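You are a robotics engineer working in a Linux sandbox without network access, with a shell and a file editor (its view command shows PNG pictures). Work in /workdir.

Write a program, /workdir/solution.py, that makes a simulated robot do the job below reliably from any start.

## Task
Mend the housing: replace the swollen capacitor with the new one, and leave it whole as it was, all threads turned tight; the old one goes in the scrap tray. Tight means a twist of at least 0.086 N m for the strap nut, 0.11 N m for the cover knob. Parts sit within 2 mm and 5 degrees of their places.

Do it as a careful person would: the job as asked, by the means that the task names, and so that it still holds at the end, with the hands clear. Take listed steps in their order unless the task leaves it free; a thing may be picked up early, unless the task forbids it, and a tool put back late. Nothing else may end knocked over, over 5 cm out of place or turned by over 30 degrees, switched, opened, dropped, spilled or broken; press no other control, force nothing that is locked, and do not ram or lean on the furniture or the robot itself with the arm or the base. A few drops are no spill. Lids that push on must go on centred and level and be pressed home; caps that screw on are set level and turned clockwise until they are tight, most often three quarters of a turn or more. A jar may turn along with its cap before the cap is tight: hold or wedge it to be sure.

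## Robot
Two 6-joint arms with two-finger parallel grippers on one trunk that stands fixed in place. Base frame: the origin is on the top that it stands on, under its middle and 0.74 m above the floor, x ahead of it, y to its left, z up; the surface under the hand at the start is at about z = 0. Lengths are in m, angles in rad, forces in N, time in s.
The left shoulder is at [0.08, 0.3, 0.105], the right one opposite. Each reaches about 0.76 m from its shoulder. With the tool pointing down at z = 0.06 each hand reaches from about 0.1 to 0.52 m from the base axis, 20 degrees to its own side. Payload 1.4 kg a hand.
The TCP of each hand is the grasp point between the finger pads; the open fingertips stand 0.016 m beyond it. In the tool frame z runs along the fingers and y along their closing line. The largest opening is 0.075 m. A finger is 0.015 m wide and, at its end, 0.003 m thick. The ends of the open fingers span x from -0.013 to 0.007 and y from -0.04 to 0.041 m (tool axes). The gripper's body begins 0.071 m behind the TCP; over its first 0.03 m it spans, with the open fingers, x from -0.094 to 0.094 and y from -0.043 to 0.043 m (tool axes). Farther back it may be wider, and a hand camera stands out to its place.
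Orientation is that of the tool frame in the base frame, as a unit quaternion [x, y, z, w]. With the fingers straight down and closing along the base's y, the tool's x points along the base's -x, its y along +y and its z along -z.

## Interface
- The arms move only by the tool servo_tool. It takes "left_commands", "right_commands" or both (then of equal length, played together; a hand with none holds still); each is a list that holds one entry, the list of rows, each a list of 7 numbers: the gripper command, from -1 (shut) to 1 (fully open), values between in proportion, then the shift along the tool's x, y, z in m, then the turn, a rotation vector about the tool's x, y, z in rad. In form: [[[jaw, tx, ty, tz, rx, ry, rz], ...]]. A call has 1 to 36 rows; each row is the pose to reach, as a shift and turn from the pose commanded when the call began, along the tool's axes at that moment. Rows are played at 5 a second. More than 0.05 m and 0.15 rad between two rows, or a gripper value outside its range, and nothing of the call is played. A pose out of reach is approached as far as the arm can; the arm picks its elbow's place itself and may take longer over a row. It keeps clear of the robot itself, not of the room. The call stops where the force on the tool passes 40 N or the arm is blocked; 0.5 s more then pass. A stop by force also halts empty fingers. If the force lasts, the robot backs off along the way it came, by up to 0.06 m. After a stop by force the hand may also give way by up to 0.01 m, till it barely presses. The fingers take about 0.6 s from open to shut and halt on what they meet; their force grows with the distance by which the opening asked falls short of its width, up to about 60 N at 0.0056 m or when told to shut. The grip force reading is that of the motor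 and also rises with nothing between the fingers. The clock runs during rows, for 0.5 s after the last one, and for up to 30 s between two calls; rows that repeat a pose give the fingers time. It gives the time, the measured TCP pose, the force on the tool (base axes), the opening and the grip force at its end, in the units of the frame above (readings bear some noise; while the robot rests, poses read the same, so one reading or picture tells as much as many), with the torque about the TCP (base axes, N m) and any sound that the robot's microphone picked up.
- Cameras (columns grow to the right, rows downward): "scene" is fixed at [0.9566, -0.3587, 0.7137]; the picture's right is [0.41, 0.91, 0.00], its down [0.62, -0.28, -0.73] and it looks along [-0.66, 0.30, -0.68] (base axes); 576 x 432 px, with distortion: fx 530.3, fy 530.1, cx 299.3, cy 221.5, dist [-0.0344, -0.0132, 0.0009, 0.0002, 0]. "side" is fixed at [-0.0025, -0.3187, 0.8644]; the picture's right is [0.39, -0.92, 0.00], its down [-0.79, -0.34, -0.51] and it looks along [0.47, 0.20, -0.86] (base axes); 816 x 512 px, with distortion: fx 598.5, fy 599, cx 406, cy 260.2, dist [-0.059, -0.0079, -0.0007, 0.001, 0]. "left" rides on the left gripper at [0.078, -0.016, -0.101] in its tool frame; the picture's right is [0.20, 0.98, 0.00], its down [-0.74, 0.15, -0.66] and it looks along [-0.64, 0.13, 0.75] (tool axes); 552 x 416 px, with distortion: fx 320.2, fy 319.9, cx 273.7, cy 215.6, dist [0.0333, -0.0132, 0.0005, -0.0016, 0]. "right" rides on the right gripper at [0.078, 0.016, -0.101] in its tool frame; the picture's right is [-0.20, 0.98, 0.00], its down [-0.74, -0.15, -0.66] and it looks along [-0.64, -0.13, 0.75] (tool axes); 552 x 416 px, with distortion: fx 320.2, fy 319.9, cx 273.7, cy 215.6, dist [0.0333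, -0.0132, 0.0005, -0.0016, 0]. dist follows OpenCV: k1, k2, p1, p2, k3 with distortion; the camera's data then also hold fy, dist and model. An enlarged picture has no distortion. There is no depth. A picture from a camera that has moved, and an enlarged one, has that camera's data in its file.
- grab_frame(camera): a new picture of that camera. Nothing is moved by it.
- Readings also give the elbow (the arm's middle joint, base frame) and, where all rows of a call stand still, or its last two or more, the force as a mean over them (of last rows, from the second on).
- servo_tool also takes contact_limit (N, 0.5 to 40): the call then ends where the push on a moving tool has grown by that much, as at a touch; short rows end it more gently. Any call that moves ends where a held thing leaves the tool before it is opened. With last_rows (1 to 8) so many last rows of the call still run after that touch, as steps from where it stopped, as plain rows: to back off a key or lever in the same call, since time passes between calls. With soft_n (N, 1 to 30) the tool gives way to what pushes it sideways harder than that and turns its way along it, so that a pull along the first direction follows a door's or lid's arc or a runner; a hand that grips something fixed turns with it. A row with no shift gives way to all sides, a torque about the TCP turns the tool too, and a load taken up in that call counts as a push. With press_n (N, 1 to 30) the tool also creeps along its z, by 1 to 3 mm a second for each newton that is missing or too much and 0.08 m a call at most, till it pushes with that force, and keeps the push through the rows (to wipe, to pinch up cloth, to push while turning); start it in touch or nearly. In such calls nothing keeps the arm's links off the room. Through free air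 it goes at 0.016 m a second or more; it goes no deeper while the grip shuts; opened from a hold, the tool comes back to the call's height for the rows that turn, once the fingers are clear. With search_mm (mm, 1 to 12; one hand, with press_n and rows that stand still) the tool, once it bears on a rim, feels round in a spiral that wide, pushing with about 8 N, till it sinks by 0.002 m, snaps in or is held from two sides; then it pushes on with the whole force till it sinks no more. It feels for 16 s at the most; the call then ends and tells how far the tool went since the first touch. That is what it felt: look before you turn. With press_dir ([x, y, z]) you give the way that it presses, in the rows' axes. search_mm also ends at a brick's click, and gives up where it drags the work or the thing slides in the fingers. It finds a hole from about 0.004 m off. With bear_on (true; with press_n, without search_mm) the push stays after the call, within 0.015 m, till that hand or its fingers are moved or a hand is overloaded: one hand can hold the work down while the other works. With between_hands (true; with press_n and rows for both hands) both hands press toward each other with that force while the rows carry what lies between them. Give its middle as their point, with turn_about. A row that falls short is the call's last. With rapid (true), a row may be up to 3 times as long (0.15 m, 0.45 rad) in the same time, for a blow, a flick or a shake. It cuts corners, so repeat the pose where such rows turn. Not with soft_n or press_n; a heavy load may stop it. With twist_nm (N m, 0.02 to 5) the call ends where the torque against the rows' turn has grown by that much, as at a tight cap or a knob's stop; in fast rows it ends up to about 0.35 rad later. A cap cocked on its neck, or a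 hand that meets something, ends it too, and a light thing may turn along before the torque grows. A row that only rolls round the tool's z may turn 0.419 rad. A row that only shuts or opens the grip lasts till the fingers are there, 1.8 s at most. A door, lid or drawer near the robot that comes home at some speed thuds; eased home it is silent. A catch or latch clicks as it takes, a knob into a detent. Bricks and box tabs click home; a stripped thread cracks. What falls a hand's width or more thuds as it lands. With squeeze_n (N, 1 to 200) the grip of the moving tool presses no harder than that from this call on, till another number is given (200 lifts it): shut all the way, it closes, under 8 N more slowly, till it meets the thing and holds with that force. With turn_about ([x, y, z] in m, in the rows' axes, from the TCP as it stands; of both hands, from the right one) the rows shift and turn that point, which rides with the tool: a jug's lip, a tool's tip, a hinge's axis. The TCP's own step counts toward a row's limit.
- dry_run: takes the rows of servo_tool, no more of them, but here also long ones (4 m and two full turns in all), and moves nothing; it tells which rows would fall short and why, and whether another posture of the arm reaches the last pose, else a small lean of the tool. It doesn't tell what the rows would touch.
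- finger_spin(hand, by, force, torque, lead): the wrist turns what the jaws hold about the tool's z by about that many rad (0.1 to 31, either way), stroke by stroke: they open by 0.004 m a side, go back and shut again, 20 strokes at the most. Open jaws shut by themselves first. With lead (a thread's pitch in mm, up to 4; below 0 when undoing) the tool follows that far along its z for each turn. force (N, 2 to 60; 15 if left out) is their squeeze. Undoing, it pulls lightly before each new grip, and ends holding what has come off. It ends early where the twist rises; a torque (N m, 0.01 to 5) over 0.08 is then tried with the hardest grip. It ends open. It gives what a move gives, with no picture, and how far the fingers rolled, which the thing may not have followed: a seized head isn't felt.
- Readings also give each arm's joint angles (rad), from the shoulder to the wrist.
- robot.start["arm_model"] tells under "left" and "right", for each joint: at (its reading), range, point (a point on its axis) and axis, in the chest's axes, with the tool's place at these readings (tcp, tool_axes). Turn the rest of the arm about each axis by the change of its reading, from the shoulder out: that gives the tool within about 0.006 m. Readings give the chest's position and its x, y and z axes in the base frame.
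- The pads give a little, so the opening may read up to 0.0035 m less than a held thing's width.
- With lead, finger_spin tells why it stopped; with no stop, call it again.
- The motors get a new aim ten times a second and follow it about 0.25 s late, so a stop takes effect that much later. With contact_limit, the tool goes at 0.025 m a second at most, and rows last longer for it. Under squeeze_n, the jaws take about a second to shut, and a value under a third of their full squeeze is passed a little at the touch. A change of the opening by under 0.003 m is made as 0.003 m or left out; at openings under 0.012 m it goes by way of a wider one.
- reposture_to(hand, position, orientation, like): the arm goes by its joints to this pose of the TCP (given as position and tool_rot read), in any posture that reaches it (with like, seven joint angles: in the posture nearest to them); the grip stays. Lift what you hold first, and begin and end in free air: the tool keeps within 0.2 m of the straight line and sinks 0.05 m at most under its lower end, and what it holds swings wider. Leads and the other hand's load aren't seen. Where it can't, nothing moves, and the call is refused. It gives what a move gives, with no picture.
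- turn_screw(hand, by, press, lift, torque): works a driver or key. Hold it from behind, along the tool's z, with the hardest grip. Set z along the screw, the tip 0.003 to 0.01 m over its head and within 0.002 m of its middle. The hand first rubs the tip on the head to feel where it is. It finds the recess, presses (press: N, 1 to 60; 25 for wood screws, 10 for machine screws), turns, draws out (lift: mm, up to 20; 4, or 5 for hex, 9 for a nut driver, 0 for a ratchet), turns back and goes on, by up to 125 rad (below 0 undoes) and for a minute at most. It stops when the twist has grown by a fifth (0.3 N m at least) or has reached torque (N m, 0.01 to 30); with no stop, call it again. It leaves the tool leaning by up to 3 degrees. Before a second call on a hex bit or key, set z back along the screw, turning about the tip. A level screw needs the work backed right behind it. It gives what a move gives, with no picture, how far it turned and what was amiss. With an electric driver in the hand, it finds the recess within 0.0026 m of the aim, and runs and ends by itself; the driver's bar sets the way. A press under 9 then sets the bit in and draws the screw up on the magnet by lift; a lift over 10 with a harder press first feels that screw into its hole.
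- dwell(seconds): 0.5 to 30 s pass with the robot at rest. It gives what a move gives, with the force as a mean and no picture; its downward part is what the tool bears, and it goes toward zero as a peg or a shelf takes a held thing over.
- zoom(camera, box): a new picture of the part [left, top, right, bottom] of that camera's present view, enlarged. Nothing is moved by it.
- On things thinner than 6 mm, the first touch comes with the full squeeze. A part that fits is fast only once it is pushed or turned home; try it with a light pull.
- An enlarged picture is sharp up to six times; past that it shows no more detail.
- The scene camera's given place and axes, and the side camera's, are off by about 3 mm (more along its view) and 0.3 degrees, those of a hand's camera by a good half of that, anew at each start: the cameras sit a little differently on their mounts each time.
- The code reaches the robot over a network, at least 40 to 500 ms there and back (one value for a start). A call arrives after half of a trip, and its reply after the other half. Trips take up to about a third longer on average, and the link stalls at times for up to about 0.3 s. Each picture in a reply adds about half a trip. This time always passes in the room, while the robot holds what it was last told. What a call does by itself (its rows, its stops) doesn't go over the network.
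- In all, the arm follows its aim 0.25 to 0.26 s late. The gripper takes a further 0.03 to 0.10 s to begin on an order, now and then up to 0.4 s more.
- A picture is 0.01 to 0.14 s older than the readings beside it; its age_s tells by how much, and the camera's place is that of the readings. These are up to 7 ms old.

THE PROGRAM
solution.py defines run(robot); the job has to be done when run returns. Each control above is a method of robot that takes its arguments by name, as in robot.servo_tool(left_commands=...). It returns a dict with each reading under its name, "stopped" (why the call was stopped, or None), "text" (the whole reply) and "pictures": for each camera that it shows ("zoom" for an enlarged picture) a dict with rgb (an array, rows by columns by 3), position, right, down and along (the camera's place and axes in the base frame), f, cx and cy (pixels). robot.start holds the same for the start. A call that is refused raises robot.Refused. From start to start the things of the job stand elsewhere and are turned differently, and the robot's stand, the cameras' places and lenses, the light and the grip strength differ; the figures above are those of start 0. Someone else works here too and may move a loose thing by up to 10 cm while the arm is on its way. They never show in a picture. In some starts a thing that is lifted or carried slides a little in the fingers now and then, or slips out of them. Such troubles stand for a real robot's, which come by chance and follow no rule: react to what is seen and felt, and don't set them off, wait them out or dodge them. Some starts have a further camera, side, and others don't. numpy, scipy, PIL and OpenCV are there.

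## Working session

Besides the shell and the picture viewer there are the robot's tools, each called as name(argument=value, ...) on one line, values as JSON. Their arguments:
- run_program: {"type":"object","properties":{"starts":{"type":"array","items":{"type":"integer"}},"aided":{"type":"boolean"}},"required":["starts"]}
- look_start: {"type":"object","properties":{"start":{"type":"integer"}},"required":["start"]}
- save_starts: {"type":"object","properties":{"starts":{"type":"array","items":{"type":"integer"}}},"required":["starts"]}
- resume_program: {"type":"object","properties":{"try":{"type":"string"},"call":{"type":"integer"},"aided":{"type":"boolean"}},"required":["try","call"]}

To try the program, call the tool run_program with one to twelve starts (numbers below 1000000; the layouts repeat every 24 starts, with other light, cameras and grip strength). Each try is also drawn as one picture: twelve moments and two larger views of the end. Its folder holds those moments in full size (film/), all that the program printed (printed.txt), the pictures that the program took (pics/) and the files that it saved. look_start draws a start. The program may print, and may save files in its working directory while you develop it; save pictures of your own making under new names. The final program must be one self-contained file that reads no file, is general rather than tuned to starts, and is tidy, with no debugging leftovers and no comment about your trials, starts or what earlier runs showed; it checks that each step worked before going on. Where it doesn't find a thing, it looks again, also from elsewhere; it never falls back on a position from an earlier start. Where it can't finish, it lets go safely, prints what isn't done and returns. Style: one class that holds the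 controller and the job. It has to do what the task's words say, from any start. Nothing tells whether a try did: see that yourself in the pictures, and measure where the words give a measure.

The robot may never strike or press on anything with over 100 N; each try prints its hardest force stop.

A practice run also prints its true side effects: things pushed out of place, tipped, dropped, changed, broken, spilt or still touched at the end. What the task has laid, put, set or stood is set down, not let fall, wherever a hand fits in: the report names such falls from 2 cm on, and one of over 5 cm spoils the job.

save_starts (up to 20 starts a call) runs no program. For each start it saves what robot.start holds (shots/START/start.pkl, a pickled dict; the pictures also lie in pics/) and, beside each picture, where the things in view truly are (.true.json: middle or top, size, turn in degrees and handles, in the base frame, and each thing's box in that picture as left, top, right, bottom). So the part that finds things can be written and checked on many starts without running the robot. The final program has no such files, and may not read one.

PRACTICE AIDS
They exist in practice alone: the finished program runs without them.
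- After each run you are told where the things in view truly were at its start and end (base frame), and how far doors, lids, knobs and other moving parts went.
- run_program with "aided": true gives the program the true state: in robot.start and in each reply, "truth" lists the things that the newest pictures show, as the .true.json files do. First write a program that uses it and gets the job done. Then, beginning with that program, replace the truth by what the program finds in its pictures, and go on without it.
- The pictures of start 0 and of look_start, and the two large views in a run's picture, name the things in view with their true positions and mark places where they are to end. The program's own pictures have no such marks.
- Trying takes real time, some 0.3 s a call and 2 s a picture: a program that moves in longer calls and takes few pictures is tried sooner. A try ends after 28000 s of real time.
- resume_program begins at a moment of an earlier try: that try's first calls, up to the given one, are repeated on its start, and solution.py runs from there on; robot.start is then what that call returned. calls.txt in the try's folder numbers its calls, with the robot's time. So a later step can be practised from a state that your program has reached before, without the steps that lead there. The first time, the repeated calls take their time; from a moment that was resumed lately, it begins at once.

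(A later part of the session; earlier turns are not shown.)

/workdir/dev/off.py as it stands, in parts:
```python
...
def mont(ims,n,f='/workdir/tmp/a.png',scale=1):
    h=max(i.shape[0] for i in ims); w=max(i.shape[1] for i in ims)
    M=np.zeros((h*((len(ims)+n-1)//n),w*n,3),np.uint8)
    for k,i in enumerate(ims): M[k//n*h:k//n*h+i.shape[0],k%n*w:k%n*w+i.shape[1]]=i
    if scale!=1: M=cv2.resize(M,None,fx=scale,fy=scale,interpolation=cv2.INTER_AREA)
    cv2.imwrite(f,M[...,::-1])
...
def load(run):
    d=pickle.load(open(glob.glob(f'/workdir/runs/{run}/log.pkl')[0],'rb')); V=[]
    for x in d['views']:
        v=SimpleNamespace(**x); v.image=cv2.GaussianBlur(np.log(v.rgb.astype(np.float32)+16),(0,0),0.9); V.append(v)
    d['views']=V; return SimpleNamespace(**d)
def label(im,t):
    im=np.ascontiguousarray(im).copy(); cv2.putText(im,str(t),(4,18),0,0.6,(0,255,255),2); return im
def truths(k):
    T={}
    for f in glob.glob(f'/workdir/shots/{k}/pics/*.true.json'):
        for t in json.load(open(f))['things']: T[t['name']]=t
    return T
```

```bash
cd /workdir && cat dev/mix.py dev/exp6b.py dev/exp10.py dev/exp7.py dev/exp13.py dev/exp14.py dev/exp15.py dev/off.py tmp/g2.py
```

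```text
# ---- development only
import pickle, time
np.set_printoptions(precision=2, suppress=True, linewidth=170)
def thing(r,name):
    for t in r.get('truth') or []:
        if t['name']==name: return t
class Proxy:
    def __init__(s,robot): s.r=robot; s.start=robot.start; s.Refused=robot.Refused; s.n=0
    def __getattr__(s,k):
        f=getattr(s.r,k)
        def g(**a):
            s.n+=1; return f(**a)
        return g
def slim(v): return {k:x for k,x in vars(v).items() if k not in('image','slopes')}
class Dev(Job):
    def __init__(s,robot,resume=None):
        s.views=[]; s.calls=[]; s.truth={}; s.tag=''; robot=Proxy(robot); s.t0=time.time()
        if resume:
            d=pickle.load(open('/workdir/runs/%s.ck'%resume,'rb')); robot.start=d.pop('start'); robot.n=d.pop('n'); vars(s).update(d); s.robot=robot
        else: super().__init__(robot)
    def checkpoint(s,name):
        d={k:v for k,v in vars(s).items() if k not in('robot','views','calls','t0')}
        pickle.dump(dict(d,start=s.robot.start,n=s.robot.n),open(name+'.ck','wb')); print('CHECKPOINT',name,'call',s.robot.n,'t',s.reading['t'],'real %.0f'%(time.time()-s.t0))
    def look(s,*a,**k):
        v=super().look(*a,**k); v.tag=s.tag; v.n=len(s.views); v.t=s.reading['t']; v.housing=s.housing(); s.views.append(v); return v
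    def command(s,rows,bound=False,**o):
        r=super().command(rows,bound,**o)
        s.calls.append(dict(n=s.robot.n,rows=rows,o=o,tag=s.tag,tool=s.tool(),lead=s.arm.lead,housing=s.housing(),rd={k:v for k,v in s.reading.items() if k not in('pictures',)}))
        return r
    def peek(s,*names,cam='scene'):
        r=s.robot.grab_frame(camera=cam)
        for t in r.get('truth') or []: s.truth[t['name']]=t
        for n in names:
            t=thing(r,n); print('   truth',n,t and (t['centre'],t['yaw'],t['tilt']))
        return r
    def show(s,tag=''):
        r=s.reading;h=s.arm.side; T=inverse(s.housing())@s.tool()
        print(tag,'t',r['t'],'p',T[:3,3]*1000,'F',r[h+'_wrist_force'],'Tq',r[h+'_wrist_torque'],'gap',r[h+'_finger_gap'],r[h+'_grip_force'],r['stopped'] or '',[l for l in r['text'].split('\n') if not l.startswith(('left_','right_','chest','t:','right joints','left joints','stopped'))] or '')
    def save(s):
        pickle.dump(dict(views=[slim(v) for v in s.views],calls=s.calls,arm=s.arm,sightings=s.sightings,truth=s.truth),open('log.pkl','wb'))
class Exp(Dev):
    def sight_closed(s,reach=0.004):
        H=s.housing(); v=s.look(H[:3,3]+[0,0,0.05],0.085)
        P,sc=slide_shape(v,closed_outline,H,reach)
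        f=fit_shape([v],closed_outline,P,np.r_[[.01]*3,.04,.04,.04],np.array([4,3,2,1,1])*MM)
        print('sight',round(f.support,2),f.count,difference(f.place,H)*[1e3,1e3,1e3,57,57,57])
        if f.support>.5: s.note_housing(v,f,True)
    def travel(s,G):
        q=s.joints_for(G); 
        if q is None: print('unreachable',G[:3,3]); return False
        s.play(s.sweep(s.joints(),q)); return True
    def stroke(s,c,yaw0,yaw1,rise=0,**o):
        n=int(abs(yaw1-yaw0)/0.13)+1; q=None; path=[]
        for k in range(n):
            q=s.joints_for(tool_down(c+EZ*rise*(k+1)/n,yaw0+(yaw1-yaw0)*(k+1)/n),q); path.append(q)
        return s.play(path,**o)
    def begin(s):
        H=np.array(thing(s.robot.start,'brown switch housing')['centre']); H[2]=0
        s.arm=s.arms['right' if H[1]<0 else 'left']; s.arm.guess[17:19]=s.arm.fix[17:19]=H[:2]
        s.az=az=heading(s.arm.points[0]-H)
        s.slide(s.steepest(s.tool()[:3,3]+[0,0,0.04])); print('cam',s.find_camera(),s.arm.fix[11:14]*1000)
        s.tag='calib'
        for k,(dy,lean,z) in enumerate(((0,.15,.16),(1.1,.1,.15),(-1.1,.1,.15),(0,0,.14))):
            s.travel(s.steepest(s.housing()[:3,3]+[0,0,z]-0.02*level(az+np.pi+dy),az+np.pi+dy)); s.sight_closed(.02 if k<2 else .008)
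        print('fix',s.arm.fix[:11]/DEG,s.arm.fix[11:14]*1000,s.arm.fix[17:19]*1000,[round(x.misfit,1) for x in s.sightings])
        s.az=az+np.pi
def sight_open(s,reach=.004,z=.045,r=.085):
    H=s.housing(); v=s.look(H[:3,3]+[0,0,z],r); sh=open_outline(s.inside)
    P,sc=slide_shape(v,sh,H,reach)
    f=fit_shape([v],sh,P,np.r_[[.01]*3,.04,.04,.1],np.array([3,2,1,.8])*MM)
    print('open sight',round(f.support,2),f.count,difference(f.place,H)*[1e3,1e3,1e3,57,57,57])
    if f.support>.5: s.note_housing(v,f,False)
Exp.sight_open=sight_open
def stroke(s,c,yaw0,yaw1,rise=0,lean=0,step=.13,**o):
    n=int(abs(yaw1-yaw0)/step)+1; q=None; path=[]
    for k in range(n):
        yaw=yaw0+(yaw1-yaw0)*(k+1)/n
        q=s.joints_for(tip_at(c+EZ*rise*(k+1)/n,yaw,lean),q); path.append(q)
    if step>.14: o['rapid']=True
    return s.play(path,**o)
Exp.stroke2=stroke
def tip_at(p,yaw,lean=0,depth=.012): return tool_down(p,yaw,lean)@pose((0,0,-depth))
def park(s,p,z,lean=0,opening=.03,yaw=None):
    p=np.r_[p,0]; yaw=s.outward(p) if yaw is None else yaw
    T=s.tool(); s.slide(shifted(T,[0,0,max(0.001,.125-T[2,3])]))
    s.travel(tool_down(p+[0,0,.125],yaw,lean)); s.slide(tool_down(p+[0,0,z+.01],yaw,lean)); s.slide(tool_down(p+[0,0,z-.002],yaw,lean),.003); s.show('down'); s.look(p,.04); s.set_jaw(opening); s.slide(tool_down(p+[0,0,.05],yaw,lean)); s.look(p,.05); s.slide(tool_down(p+[0,0,.125],yaw,lean))
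def run(robot):
    s=Exp(robot)
    try:
        s.begin(); az=s.az; H=s.housing()[:3,3]; c=H+[0,0,0.108]
        s.set_jaw(0.036); s.tag='knob'; A=1.48
        s.travel(tool_down(c+[0,0,.025],az-A)); s.slide(tool_down(c,az-A),.01); s.settle(tool_down(c,az-A))
        for i in range(20):
            s.set_jaw(squeeze=20); rise=1.25e-3*2*A/2/np.pi
            s.stroke(c,az-A,az+A,rise,bound=True); c=c+EZ*rise
            if i>8:
                T=s.tool(); s.slide(shifted(T,[0,0,.009]),.004,bound=True); s.show('pull %d %.1f'%(i,(s.tool()-T)[2,3]*1000)); s.peek('cover knob')
                if s.tool()[2,3]>T[2,3]+.005:
                    s.slide(shifted(s.tool(),[0,0,.008]),.004); s.show('lift'); s.peek('cover knob'); s.look(c,.03); break
                s.slide(T,bound=True)
            s.set_jaw(0.036)
            s.stroke(c,az+A,az-A); s.settle(tool_down(c,az-A),tries=1)
        else: return
        s.checkpoint('knoboff')
        s.stroke(s.tool()[:3,3],az+A,az); s.look(c,.04)
        p=np.array([0.25,-0.2,0.05]); s.slide(tool_down(p+[0,0,.085],s.outward(p))); s.slide(tool_down(p,s.outward(p))); p[2]=0.0195; s.slide(tool_down(p,s.outward(p)),.005); s.show('down'); s.look(p,.03); s.set_jaw(.04); s.look(p,.03); s.slide(tool_down(p+[0,0,.115],s.outward(p))); s.peek('cover knob')
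        s.tag='cover'; s.set_jaw(.05); c=H+[0,0,.0955]; L=.38
        s.travel(tool_down(c+[0,0,.04]-.02*level(az),az,L)); s.sight_closed(); s.look(c,.02); c=s.housing()[:3,3]+[0,0,.0955]
        s.slide(tool_down(c+[0,0,.02],az,L)); s.slide(tool_down(c,az,L),.01); s.settle(tool_down(c,az,L)); s.look(c,.03); s.set_jaw(squeeze=30); s.show('cover')
        s.slide(tool_down(c+[0,0,.03],az,L),.005); s.show('cover up'); s.look(); s.peek('housing cover'); s.slide(tool_down(c+[0,0,.092],az,L),.01); s.show('cover up'); s.peek('housing cover'); s.look()
        p=np.array([.40,-.29,.0955+.092]); p=np.array([.49,-.25,.1875])
        for k in range(8):
            if s.straight(tool_down(p,s.outward(p),L)) is not None: break
            p[0]-=.002
        print(p)
        s.slide(tool_down(p,s.outward(p),L)); p[2]=.0955-.016+.01; s.slide(tool_down(p,s.outward(p),L)); p[2]-=.011; s.slide(tool_down(p,s.outward(p),L),.003); s.show('set'); s.set_jaw(.075); s.peek('housing cover'); s.slide(tool_down(p+[0,0,.07],s.outward(p),L))
        s.checkpoint('open')
        s.tag='in'
        for dy in (0,1.,1.9,-1.,-1.9):
            for back,z in ((.03,.135),(.07,.1)):
                G=s.steepest(H+[0,0,.14]-back*level(az+dy),az+dy)
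                if G is None: continue
                s.travel(G); s.slide(shifted(G,[0,0,z-.14])); s.look(H+[0,0,.04],.08); s.slide(G)
        r=s.peek()
        for t in s.truth.values(): print(t)
    finally: s.save()
def nuts(s): return [(t['centre'][2],t['yaw'],t['tilt']) for t in s.peek(cam='right')['truth'] if 'nut' in t['name'] and t['centre'][0]<.38 and t['centre'][2]>.03]
def run(robot):
    s=Exp(robot,'018_start16/nut1')
    try:
        s.tag='park'; park(s,(.31,-.27),.019); s.inside.discard('nut 1')
        s.set_jaw(.023); s.tag='nut'; A=1.45; mid=s.az; L=.2
        H=s.housing(); c=carry(H,STUDS[0]+[0,0,.0675])
        s.travel(tip_at(c+[0,0,.05],mid-A,L)); s.slide(tip_at(c+[0,0,.02],mid-A,L)); s.sight_open(); c=carry(s.housing(),STUDS[0]+[0,0,.0675])
        s.slide(tip_at(c,mid-A,L),.005); s.settle(tip_at(c,mid-A,L)); s.show('at'); s.look(c,.025)
        for i in range(20):
            s.set_jaw(squeeze=20)
            rise=.8e-3*2*A/2/np.pi
            s.stroke2(c,mid-A,mid+A,rise,L,.26,bound=True); c=c+EZ*rise; s.show('turned')
            if i in(0,5): s.look(c,.025)
            if i>10:
                T=s.tool(); s.slide(shifted(T,[0,0,.008]),.004,bound=True); s.show('pull %d %.1f'%(i,(s.tool()-T)[2,3]*1000))
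                if s.tool()[2,3]>T[2,3]+.005:
                    s.slide(shifted(s.tool(),[0,0,.008]),.004); s.show('lift'); s.look(c,.03); break
                s.slide(T,bound=True)
            s.set_jaw(0.023); a=nuts(s)
            s.stroke2(c,mid+A,mid-A,0,L,.26); s.show('back'); s.settle(tip_at(c,mid-A,L),tries=1)
            print(i,a,nuts(s))
        s.checkpoint('nut0')
        s.tag='park'; park(s,(.35,-.29),.017,L); s.inside.discard('nut 0'); s.peek()
        s.checkpoint('nonuts'); s.tag='strap'
        for dy in (0,.9,1.9,-.9,-1.9):
            G=s.steepest(H[:3,3]+[0,0,.135]-.025*level(s.az+dy),s.az+dy)
            s.travel(G); s.sight_open(); s.look(carry(H,SOCKET+[0,0,.06]),.042)
    finally: s.save()
def run(robot):
    s=Exp(robot,'022_start16/nonuts')
    try:
        H=s.housing(); yaw=heading(H[:3,1]); s.tag='strap'; s.set_jaw(.032); L=.1
        c=carry(H,SOCKET+[0,0,.064])
        s.travel(tip_at(c+[0,0,.06],yaw,L)); s.sight_open(); s.slide(tip_at(c+[0,0,.02],yaw,L)); s.sight_open(); H=s.housing(); c=carry(H,SOCKET+[0,0,.064]); yaw=heading(H[:3,1])
        s.slide(tip_at(c,yaw,L),.005); s.settle(tip_at(c,yaw,L)); s.look(c,.045); s.set_jaw(squeeze=25); s.show('grip'); s.look(c,.045)
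        s.slide(tip_at(c+[0,0,.018],yaw,L),.003); s.show('up'); s.look(c+[0,0,.01],.045); s.peek('capacitor strap','swollen capacitor'); s.checkpoint('strapup')
        s.slide(tip_at(c+[0,0,.045],yaw,L),.01); s.look(c+[0,0,.03],.06)
        park(s,(.25,-.29),.021,L,.04); s.inside.discard('strap'); s.peek('capacitor strap')
        s.checkpoint('nostrap')
        s.tag='cap'; s.set_jaw(.042); c=carry(H,SOCKET+[0,0,.050])
        s.travel(tip_at(c+[0,0,.07],yaw,L)); s.sight_open(); s.look(c,.04); s.slide(tip_at(c+[0,0,.03],yaw,L)); s.sight_open(); H=s.housing(); c=carry(H,SOCKET+[0,0,.050])
        s.slide(tip_at(c+[0,0,.012],yaw,L),.005); s.settle(tip_at(c+[0,0,.012],yaw,L)); s.slide(tip_at(c,yaw,L),.004); s.settle(tip_at(c,yaw,L)); s.show('at'); s.look(c,.04); s.set_jaw(squeeze=40); s.show('grip'); s.checkpoint('capgrip')
        for k in range(1,14):
            s.command([[-1,0,0,-.002,0,0,0]]*3,True); s.show('pull %d'%k); s.peek('swollen capacitor','brown switch housing',cam='right')
            if (inverse(H)@s.tool())[2,3]>.075: break
        s.look(c,.05)
        s.slide(tip_at(c+[0,0,.04],yaw,L),.005); s.look(c,.06); s.checkpoint('capout')
        s.slide(tip_at(c+[0,0,.055],yaw,L),.005); s.slide(tip_at(c+[0,0,.055]-.05*H[:3,1],yaw,L),.02)
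        park(s,(.13,-.075),.049,0,.05); s.inside.discard('capacitor'); s.peek('swollen capacitor'); s.checkpoint('empty'); s.set_jaw(.075)
        for dy in (0,.9,1.9,-.9,-1.9):
            G=s.steepest(H[:3,3]+[0,0,.135]-.025*level(s.az+dy),s.az+dy)
            s.travel(G); s.tag='empty'; s.sight_open(); s.tag='socket'; s.look(carry(H,SOCKET+[0,0,.02]),.03)
    finally: s.save()
def extra(r): return [l for l in r['text'].split('\n') if not l.startswith(('left_','right_','chest','t:','right joints','left joints'))]
def run(robot):
    s=Exp(robot,'023_start16/capout')
    try:
        r=s.robot.zoom(camera='side',box=[200,0,600,260]); cv2.imwrite('leaf.png',r['pictures']['zoom']['rgb'][...,::-1])
        H=s.housing(); yaw=heading(H[:3,1]); L=.1; s.tag='ins'
        for dx,dy,mode in ((0,0,'plain'),(1.2,0,'plain'),(0,1.2,'plain'),(0,-2,'search'),(1.5,1.5,'search'),(-1.5,0,'search')):
            c=carry(H,SOCKET+[dx*MM,dy*MM-.0008,.048])
            s.slide(tip_at(c+[0,0,.009],yaw,L),.005); s.settle(tip_at(c+[0,0,.009],yaw,L),tries=3); s.show('over %g %g %s'%(dx,dy,mode)); s.peek('swollen capacitor',cam='right')
            if mode=='plain':
                s.slide(tip_at(c+[0,0,0],yaw,L),.002,bound=True); s.show(' down')
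                s.slide(tip_at(c+[0,0,-.012],yaw,L),.002,bound=True); s.show(' push')
            else:
                d=(s.tool()[:3,:3].T@-EZ).tolist()
                s.command([[-1,0,0,0,0,0,0]]*10,True,press_n=18,search_mm=4,press_dir=d); s.show(' search')
            s.peek('swollen capacitor','brown switch housing',cam='right')
            s.slide(tip_at(c+[0,0,.02],yaw,L),.003,bound=True); s.show(' out')
    finally: s.save()
"""offline helpers: exec(open('dev/off.py').read())"""
import sys,pickle,glob,json,time
exec(''.join(open(f).read() for f in sorted(glob.glob('/workdir/src/[a-d]_*.py'))))
np.set_printoptions(precision=2, suppress=True, linewidth=170)
def toolof(rd,h): return pose(rd[h+'_position'],Rotation.from_quat(rd[h+'_tool_rot']).as_matrix())
def blindfingers(v,M,gap,grow=0.002):
    for s in finger_solids(gap):
        P=carry(M,s); L=carry(inverse(v.pose),P)
        paint(v,v.blind,P,grow*v.focal[0]/0.13)
def draw(v,shape=None,place=None,s=2,col=(0,255,0),im=None,blind=True):
    if im is None:
        im=v.rgb.copy()
        if blind: im[v.blind>0]=(im[v.blind>0]*0.7+[40,0,40]).astype(np.uint8)
        im=cv2.resize(im,None,fx=s,fy=s,interpolation=cv2.INTER_CUBIC)
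    if shape is not None:
        for u in trace(v,shape,place)[1]: cv2.circle(im,tuple(np.round(((u+.5)*s-.5)*16).astype(int)),14,col,-1,cv2.LINE_AA,4)
    return im
def mont(ims,n,f='/workdir/tmp/a.png',scale=1):
    h=max(i.shape[0] for i in ims); w=max(i.shape[1] for i in ims)
    M=np.zeros((h*((len(ims)+n-1)//n),w*n,3),np.uint8)
    for k,i in enumerate(ims): M[k//n*h:k//n*h+i.shape[0],k%n*w:k%n*w+i.shape[1]]=i
    if scale!=1: M=cv2.resize(M,None,fx=scale,fy=scale,interpolation=cv2.INTER_AREA)
    cv2.imwrite(f,M[...,::-1])
def tune(items,shape,PD,keys,spread,its=4,reach=.0008,sd=1.0):
    """items: list of [view,place]; refines PD and the places"""
    P0=dict(PD)
    for it in range(its):
        n=len(keys); A=np.eye(n)/sd**2; b=np.array([P0[k]-PD[k] for k in keys])/sd**2; back=[]; allg=[]
        for v,pl in items:
            rates,gaps,cl,gr=measure_edges(v,shape,pl,reach); X0=trace(v,shape,pl)[0]; D=[]
            H=np.zeros((n+6,n+6)); r=np.zeros(n+6)
            for k in keys:
                PD[k]+=1e-5; X1=trace(v,shape,pl)[0]; PD[k]-=1e-5
                if len(X1)!=len(X0) or len(gaps)==0: break
                D.append(((X1-X0)*rates[:,:3]).sum(1)/1e-5)
            else:
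                no=np.hypot(.4*gr,.0001); Jm=np.c_[np.array(D).T,rates]; w=cl/(1+(gaps/no/2)**2)**2/no**2/4
                H=Jm.T@(Jm*w[:,None]); r=Jm.T@(gaps*w); allg.append(gaps[cl>.5])
            H[n:,n:]+=np.diag(1/np.square(spread)); Hi=np.linalg.inv(H[n:,n:]); K=H[:n,n:]@Hi
            A+=H[:n,:n]-K@H[n:,:n]; b+=r[:n]-K@r[n:]; back.append((Hi,H[n:,:n],r[n:]))
        d=np.linalg.solve(A,b)
        for k,x in zip(keys,d): PD[k]+=x
        for item,(Hi,B,r) in zip(items,back): item[1]=nudged(item[1],Hi@(r-B@d))
        print('median gap %.3f'%(np.median(np.abs(np.concatenate(allg)))*1000),{k:round(float(PD[k]),2) for k in keys})
    print('sd',dict(zip(keys,np.sqrt(np.diag(np.linalg.inv(A))).round(2).tolist())))
def load(run):
    d=pickle.load(open(glob.glob(f'/workdir/runs/{run}/log.pkl')[0],'rb')); V=[]
    for x in d['views']:
        v=SimpleNamespace(**x); v.image=cv2.GaussianBlur(np.log(v.rgb.astype(np.float32)+16),(0,0),0.9); V.append(v)
    d['views']=V; return SimpleNamespace(**d)
def label(im,t):
    im=np.ascontiguousarray(im).copy(); cv2.putText(im,str(t),(4,18),0,0.6,(0,255,255),2); return im
def truths(k):
    T={}
    for f in glob.glob(f'/workdir/shots/{k}/pics/*.true.json'):
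        for t in json.load(open(f))['things']: T[t['name']]=t
    return T
exec(open('dev/off.py').read()); exec(open('src/e_control.py').read())
class R: pass
def job(k):
    r=R(); r.start=pickle.load(open(f'shots/{k}/start.pkl','rb')); return Job(r)
if __name__=='__main__':
  j=job(0); a=j.arms['right']; print(np.round(chain(a,a.at)[1],4),np.round(a.tool[:3,3],4))
  for k in (6,21,7,19,17,23,2,16,18,0):
    j=job(k); j.arm=j.arms['right']; T=truths(k); c=T['new capacitor']; B=T['spares board']; Bp=upright(np.r_[B['centre'][:2],0],B['yaw']*DEG)
    S=[(Bp@p,s) for p,s in (brick(0,0,120,120,0,11),brick(0,8,38,5,11,20),brick(0,-8,38,5,11,20))]+[brick(0,0,3000,3000,-50,0)]
    C=pose(c['centre'],rot(EZ*c['yaw']*DEG)@rot(EX*c['tilt']*DEG)); HS=hand_skin(j.arm.mount); res=[]
    for ax,name in((0,'width'),(2,'length')):
      for sg in(1,-1):
        y=C[:3,ax]*sg; yaw=heading(y)-np.pi/2
        if abs(wrap(yaw-j.outward(C[:3,3])))>1.3: continue
        for mis in (0,10,20):
          best=None
          m=-np.sign(wrap(yaw-j.outward(C[:3,3])))*mis*DEG
          for back in (0,.005,.01):
           for up in (0,.004):
            for L in np.arange(20,66,2)*DEG:
                p=C[:3,3]-back*level(yaw)+up*EZ; G=tool_down(p,yaw+m,L)@pose((0,0,-.009))
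                q=j.joints_for(G,j.posture_toward(p))
                if q is None: continue
                pts=HS[:,:3]+HS[:,3:]*EY*.027; cl=clearance(carry(G,pts),S); cam=carry(G,pts[HS[:,3]==0])[:,2].min()
                if best is None: best=[]
                best.append((int(back*1000),int(up*1000),round(L/DEG),round(cl*1000,1),round(cam*1000),round(q[2],2))); break
          print(k,name,'off',round(wrap(yaw-j.outward(C[:3,3]))/DEG),'mis',mis,best and [b for b in best if b[1]==0 or 1][::1][:6:2]+best[-1:])
```

```bash
cd /workdir && cat tmp/i3.py tmp/i4.py tmp/s.py tmp/c.py; ls tmp runs shots/0 shots/0/pics; python3 -c "
import json
d=json.load(open('shots/0/pics/000_scene.true.json')); print(json.dumps(d)[:2500])"
```

```text
exec(open('dev/off.py').read())
OP=dict(sl=42.1,sw=24.1,sz=25.1,pl=27.1,pw=12.1,sy=-31.25,pz=55.1,rpil=4.8,rs=2.45,rt=1.5,zt=68.1,sx=31.25)
base=open_outline(set())
def rect(c,l,w,pol,inward=1,sp=MM):
    out=[]
    for a,b,la,lb in ((EX,EY,l,w),(EY,EX,w,l)):
        for s in(1,-1): out.append(edge(c+s*b*lb/2-a*(la/2-.0008),c+s*b*lb/2+a*(la/2-.0008),inward*s*b,pol,sp))
    return np.vstack(out)
def sh(eye):
    P={k:v*MM for k,v in OP.items()}; c=np.array([0,P['sy'],P['sz']]); studs=[np.array([k*P['sx'],P['sy'],0]) for k in(1,-1)]
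    occ=[(0,0,.0048,.015,.0975)]+[(x,y,.0054,.015,.055) for x,y,_ in STUDS]+[(x,y,.003,.055,.069) for x,y,_ in STUDS]
    so=unhidden(np.vstack([rect(c,P['sl'],P['sw'],0),rect(c,P['pl'],P['pw'],0)]),eye,occ)
    st=np.vstack([np.vstack([ring(s+EZ*P['pz'],P['rpil'],eye,24,0,'near'),flanks(s,P['rs'],.058,.065,eye,0,MM),ring(s+EZ*P['zt'],P['rt'],eye,12)]) for s in studs])
    return np.vstack([base(eye),so,unhidden(st,eye,occ[:1])])
I=[]
d=load('023_start16')
for v in d.views:
    if v.tag in('empty','socket'):
        H=v.housing; p,_=slide_shape(v,base,H,.003); f=fit_shape([v],base,p,np.r_[[.005]*3,.01,.01,.01],np.array([2,1,1])*MM,H); I.append([v,f.place])
K=list(OP)
tune(I,sh,OP,K,np.r_[[.01]*3,.04,.04,.04],its=4,reach=.002,sd=2)
tune(I,sh,OP,K,np.r_[[.01]*3,.04,.04,.04],its=3,reach=.0008,sd=1)
ims=[draw(I[k][0],sh,I[k][1],1.2) for k in (2,3,7)]
OP=dict(l=74.1,w=13.1,z=58.1,rh=3.2,sx=31.25,zt=68.1,rt=1.5,rs=2.45)
base=open_outline({'strap','capacitor'})
def sh(eye):
    P={k:v*MM for k,v in OP.items()}; c=SOCKET+EZ*P['z']; studs=[SOCKET+k*P['sx']*EX for k in(1,-1)]
    occ=[(0,0,.0048,.015,.0975)]+[(x,y,.003,.055,.069) for x,y,_ in STUDS]
    so=[edge(c+s*EY*P['w']/2-.032*EX,c+s*EY*P['w']/2+.032*EX,s*EY) for s in(1,-1)]+[edge(c+s*EX*P['l']/2-.003*EY,c+s*EX*P['l']/2+.003*EY,s*EX,0,MM) for s in(1,-1)]+[ring(s+EZ*P['z'],P['rh'],eye,16) for s in studs]
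    st=np.vstack([np.vstack([flanks(s,P['rs'],.059,.065,eye,0,MM),ring(s+EZ*P['zt'],P['rt'],eye,12)]) for s in studs])
    return np.vstack([base(eye),unhidden(np.vstack(so),eye,occ,[grown(STRAP_GRIP,.0005)]),unhidden(st,eye,occ[:1])])
I=[]
for v in load('022_start16').views:
    if v.tag=='strap':
        H=v.housing; p,_=slide_shape(v,base,H,.003); f=fit_shape([v],base,p,np.r_[[.005]*3,.01,.01,.01],np.array([2,1,1])*MM,H); I.append([v,f.place])
K=list(OP)
tune(I,sh,OP,K,np.r_[[.01]*3,.04,.04,.04],its=4,reach=.002,sd=2)
tune(I,sh,OP,K,np.r_[[.01]*3,.04,.04,.04],its=3,reach=.0008,sd=1)
mont(ims+[draw(I[k][0],sh,I[k][1],1.2) for k in (1,3,5)],3)
exec(open('dev/off.py').read())
OP=dict(l=38.1,w=20.1,h=31.1,rho=1.2,pl=24.1,pw=10.1,ph=6.1,prho=1.2)
def sh(eye):
    P={k:v*MM for k,v in OP.items()}
    body=(pose((0,0,-P['h']/2)),np.array([P['l'],P['w'],P['h']])); plug=(pose((0,0,-P['h']-P['ph']/2+.001)),np.array([P['pl'],P['pw'],P['ph']+.002]))
    b=unhidden(block(*body,eye,0,P['rho']),eye,[],[(pose((0,0,-.034)),(.025,.011,.007))])
    p=block(*plug,eye,-1,P['prho'],spacing=MM); p=unhidden(p[p[:,2]<-.0322],eye,[],[(pose((0,0,-.0155)),(.039,.021,.0315))])
    return np.vstack([b,p])
I=[]
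for run in('026_start1','026_start5'):
    d=load(run); t=d.truth['new capacitor']
    for v in d.views[1:9]:
        H=pose(t['centre'],rot(EZ*t['yaw']*DEG)@rot(EX*np.pi/2))@pose((0,0,.0185))
        p,_=slide_shape(v,sh,H,.012); f=fit_shape([v],sh,p,np.r_[[.01]*3,.05,.05,.05],np.array([3,2,1,1])*MM,H); I.append([v,f.place]); print(round(f.support,2),end=' ')
K=[k for k in OP if k!='l']; OP['l']=38
tune(I,sh,OP,K,np.r_[[.01]*3,.04,.04,.04],its=4,reach=.0012,sd=1)
mont([draw(I[k][0],sh,I[k][1],1) for k in (0,1,3,5,7,10)],3)
exec(open('dev/off.py').read())
d=load(sys.argv[1]); ids=[int(x) for x in sys.argv[4:]] or range(len(d.views))
mont([label(d.views[i].rgb,f'{i} {d.views[i].tag}') for i in ids],int(sys.argv[2]),scale=float(sys.argv[3]))
exec(open('dev/off.py').read())
d=pickle.load(open(glob.glob(f'runs/{sys.argv[1]}/log.pkl')[0],'rb')); h=d['arm'].side; a,b=int(sys.argv[2]),int(sys.argv[3])
for c in d['calls']:
    if a<=c['n']<=b:
        r=c['rd']; T=inverse(c['housing'])@c['tool']
        print(c['n'],c['tag'],r['t'],len(c['rows']),c['o'] or '','p',(T[:3,3]*1000).round(1),'q',np.array(r[h+'_joint angles'])[JOINTS],'F',r[h+'_wrist_force'],'T',r[h+'_wrist_torque'],r[h+'_finger_gap'],r['stopped'] or '')
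runs:
003_start16
004_start16
005_start16
005_start4
005_start40
006_start16
007_start1
007_start7
008_start16
008_start4
008_start40
008_start64
009_start18
009_start4
010_start16
011_start16
012_start16
013_start17
013_start4
014_start16
015_start16
016_start16
017_start16
018_start16
019_start16
020_start16
021_start16
022_start16
023_start16
024_start16
025_start16
026_start1
026_start5

shots/0:
pics
start.pkl

shots/0/pics:
000_left.json
000_left.png
000_left.true.json
000_right.json
000_right.png
000_right.true.json
000_scene.json
000_scene.png
000_scene.true.json
000_side.json
000_side.png
000_side.true.json

tmp:
P16.pkl
a.png
c.py
cat.py
f1.py
f2.py
fit5.pkl
g1.py
g2.py
h1.py
i1.py
i2.py
i3.py
i4.py
leaf.pkl
m0.png
m1.png
m2.png
m3.png
mont.py
o1.py
o10.py
o2.py
o3.py
o4.py
o5.py
o6.py
o7.py
o8.py
o9.py
r1.py
s.py
v.sh
w1.py
w2.py
w3.py
{"time_s": 0.0, "things": [{"name": "brown switch housing", "centre": [0.392, -0.092, 0.049], "size": [0.14, 0.14, 0.097], "yaw": -34.0, "tilt": 0, "foot_top_z": [0.0, 0.097], "box": [261, 255, 341, 301]}, {"name": "housing cover", "centre": [0.392, -0.092, 0.052], "size": [0.124, 0.124, 0.072], "yaw": -34.0, "tilt": 0, "foot_top_z": [0.016, 0.088], "box": [265, 217, 338, 289]}, {"name": "new capacitor", "centre": [0.641, -0.089, 0.021], "size": [0.038, 0.02, 0.037], "yaw": -41.0, "tilt": 90, "foot_top_z": [0.011, 0.031], "box": [359, 361, 389, 395]}, {"name": "cover knob", "centre": [0.392, -0.092, 0.097], "size": [0.025, 0.025, 0.018], "yaw": -34.0, "tilt": 0, "foot_top_z": [0.088, 0.106], "box": [294, 224, 310, 241]}, {"name": "scrap", "top": [0.198, -0.075, 0.004], "size": [0.124, 0.104], "yaw": 10.0}, {"name": "switch housing leaflet", "centre": [0.487, 0.143, 0.133], "size": [0.42, 0.193, 0.265], "yaw": -5.0, "tilt": 0, "foot_top_z":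 [0.0, 0.265], "box": [346, 73, 601, 382]}, {"name": "scrap tray", "centre": [0.198, -0.075, 0.015], "size": [0.13, 0.11, 0.03], "yaw": 10.0, "tilt": 0, "foot_top_z": [0.0, 0.03], "box": [230, 167, 308, 229]}, {"name": "spares board", "centre": [0.686, -0.095, 0.01], "size": [0.12, 0.12, 0.02], "yaw": 22.0, "tilt": 0, "foot_top_z": [0.0, 0.02], "box": [327, 358, 447, 451]}]}
```

View /workdir/start0/pics/000_scene.png

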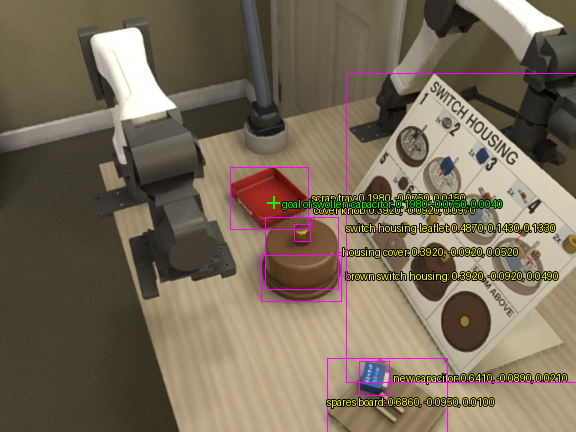

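```bash
cd /workdir && cat > tmp/m24.py <<'E'
exec(open('dev/off.py').read())
ims=[]
has=[]
for k in range(64):
    s=pickle.load(open(f'shots/{k}/start.pkl','rb')); has.append(int('side' in s['pictures']))
    if k<24: ims.append(label(s['pictures']['scene']['rgb'],k))
print(has)
mont(ims,6,scale=.56)
for k in range(24):
    T=truths(k); s=pickle.load(open(f'shots/{k}/start.pkl','rb'))
    f=lambda n:(tuple(np.round(T[n]['centre'][:2],3).tolist()),T[n]['yaw']) if n in T else None
    print(k,'H',f('brown switch housing'),'C',f('new capacitor'),T['new capacitor']['centre'][2],T['new capacitor']['tilt'],'B',f('spares board'),'T',f('scrap tray'),'L',f('switch housing leaflet'),np.round(s['pictures']['scene']['position'],2))
E
python3 tmp/m24.py
```

```text
[1, 1, 1, 1, 1, 1, 1, 1, 1, 1, 1, 1, 1, 1, 1, 1, 1, 1, 1, 1, 1, 1, 1, 1, 1, 1, 1, 1, 1, 1, 1, 1, 1, 1, 1, 1, 1, 1, 1, 1, 1, 1, 1, 1, 1, 1, 1, 1, 1, 1, 1, 1, 1, 1, 1, 1, 1, 1, 1, 1, 1, 1, 1, 1]
0 H ((0.392, -0.092), -34.0) C ((0.641, -0.089), -41.0) 0.021 90 B ((0.686, -0.095), 22.0) T ((0.198, -0.075), 10.0) L ((0.487, 0.143), -5.0) [ 0.96 -0.36  0.71]
1 H ((0.389, 0.142), 165.0) C ((0.177, 0.089), 120.0) 0.021 90 B ((0.187, 0.046), -158.0) T ((0.641, 0.111), 171.0) L ((0.493, -0.099), 179.0) [0.92 0.07 0.87]
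2 H ((0.352, -0.219), 27.0) C ((0.666, -0.16), -8.0) 0.017 114 B ((0.71, -0.092), -7.0) T ((0.151, -0.096), -16.0) L ((0.492, 0.151), 2.0) [-0.1  -0.03  0.63]
3 H ((0.427, 0.221), -173.0) C ((0.121, 0.164), -79.0) 0.016 90 B ((0.156, 0.074), 170.0) T ((0.644, 0.054), 174.0) L ((0.412, -0.138), 177.0) [ 0.99 -0.23  0.75]
4 H ((0.337, 0.157), -173.0) C ((0.192, 0.096), -38.0) 0.021 90 B ((0.147, 0.115), -168.0) T ((0.648, 0.101), -180.0) L ((0.464, -0.147), 168.0) [1.04 0.2  0.78]
5 H ((0.4, 0.244), -154.0) C ((0.129, 0.097), -90.0) 0.021 90 B ((0.145, 0.061), -164.0) T ((0.69, 0.108), 164.0) L ((0.509, -0.142), -174.0) [-0.19 -0.3   0.65]
6 H ((0.379, -0.174), 37.0) C ((0.732, -0.055), 148.0) 0.023 97 B ((0.706, -0.083), 22.0) T ((0.143, -0.122), -20.0) L ((0.373, 0.124), 9.0) [ 0.85 -0.32  0.91]
7 H ((0.4, -0.245), 16.0) C ((0.653, 0.001), 68.0) 0.015 90 B ((0.67, -0.089), -16.0) T ((0.19, -0.117), -13.0) L ((0.341, 0.111), 4.0) [-0.37 -0.04  0.61]
8 H ((0.205, 0.049), 166.0) C ((-0.107, 0.168), 86.0) 0.023 97 B None T ((0.261, -0.209), 122.0) L None [ 1.15 -0.14  1.08]
9 H ((0.336, 0.225), 160.0) C ((0.139, 0.101), 104.0) 0.021 90 B ((0.143, 0.064), -165.0) T ((0.649, 0.079), 167.0) L ((0.488, -0.138), 174.0) [-0.03 -0.18  0.89]
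10 H ((0.39, 0.241), 148.0) C ((0.058, 0.106), 142.0) 0.016 79 B ((0.136, 0.074), -176.0) T ((0.637, 0.119), 158.0) L ((0.465, -0.137), -173.0) [ 1.08 -0.06  0.68]
11 H ((0.22, -0.014), -82.0) C ((0.278, -0.196), 25.0) 0.021 90 B ((0.232, -0.196), -93.0) T ((0.248, 0.389), -89.0) L ((0.445, 0.042), -85.0) [-0.16  0.46  0.92]
12 H ((0.197, 0.032), -123.0) C ((0.267, -0.219), 130.0) 0.021 90 B ((0.227, -0.203), -105.0) T ((0.241, 0.364), -79.0) L ((0.438, 0.112), -92.0) [-0.26  0.25  1.34]
13 H ((0.308, 0.154), -159.0) C ((0.195, 0.159), -117.0) 0.016 90 B ((0.121, 0.087), 178.0) T ((0.693, 0.075), 180.0) L ((0.392, -0.115), 174.0) [0.95 0.37 0.82]
14 H ((0.375, 0.12), -108.0) C ((0.113, -0.002), -173.0) 0.014 65 B ((0.131, 0.077), -175.0) T ((0.663, 0.097), -159.0) L ((0.508, -0.113), 178.0) [1.08 0.35 0.64]
15 H ((0.354, 0.233), 163.0) C ((0.186, 0.133), -84.0) 0.021 90 B ((0.14, 0.086), -180.0) T ((0.648, 0.092), 169.0) L ((0.386, -0.114), -179.0) [-0.09  0.01  0.64]
16 H ((0.376, -0.137), -17.0) C ((0.67, -0.077), 40.0) 0.021 90 B ((0.692, -0.102), 36.0) T ((0.13, -0.075), -9.0) L ((0.406, 0.135), 8.0) [ 0.84 -0.38  0.81]
17 H ((0.378, -0.184), 69.0) C ((0.696, -0.151), -2.0) 0.013 100 B ((0.705, -0.075), 0.0) T ((0.145, -0.111), 4.0) L ((0.461, 0.14), -11.0) [-0.58 -0.34  0.89]
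18 H ((0.365, -0.094), -37.0) C ((0.678, -0.113), -176.0) 0.021 90 B ((0.616, -0.086), 19.0) T ((0.154, -0.111), -13.0) L ((0.45, 0.132), -4.0) [-0.06 -0.37  0.86]
19 H ((0.405, -0.245), 20.0) C ((0.712, -0.16), -166.0) 0.014 66 B ((0.657, -0.094), 16.0) T ((0.209, -0.091), -27.0) L ((0.467, 0.148), 13.0) [-0.05  0.13  0.88]
20 H ((0.217, 0.06), 150.0) C ((-0.133, 0.098), -120.0) 0.021 90 B None T ((0.237, -0.227), 152.0) L None [ 0.89 -0.13  0.84]
21 H ((0.404, -0.184), 3.0) C ((0.709, -0.144), -88.0) 0.01 90 B ((0.611, -0.107), 11.0) T ((0.194, -0.117), -16.0) L ((0.442, 0.129), 9.0) [ 0.86 -0.29  0.88]
22 H ((0.381, 0.227), 176.0) C ((0.149, 0.129), 12.0) 0.021 90 B ((0.162, 0.084), -170.0) T ((0.619, 0.069), 153.0) L ((0.466, -0.153), -177.0) [-0.1   0.02  0.63]
23 H ((0.347, -0.234), -7.0) C ((0.709, -0.121), 47.0) 0.023 98 B ((0.676, -0.11), 26.0) T ((0.18, -0.122), -5.0) L ((0.334, 0.139), 8.0) [-0.43 -1.12  1.11]
```

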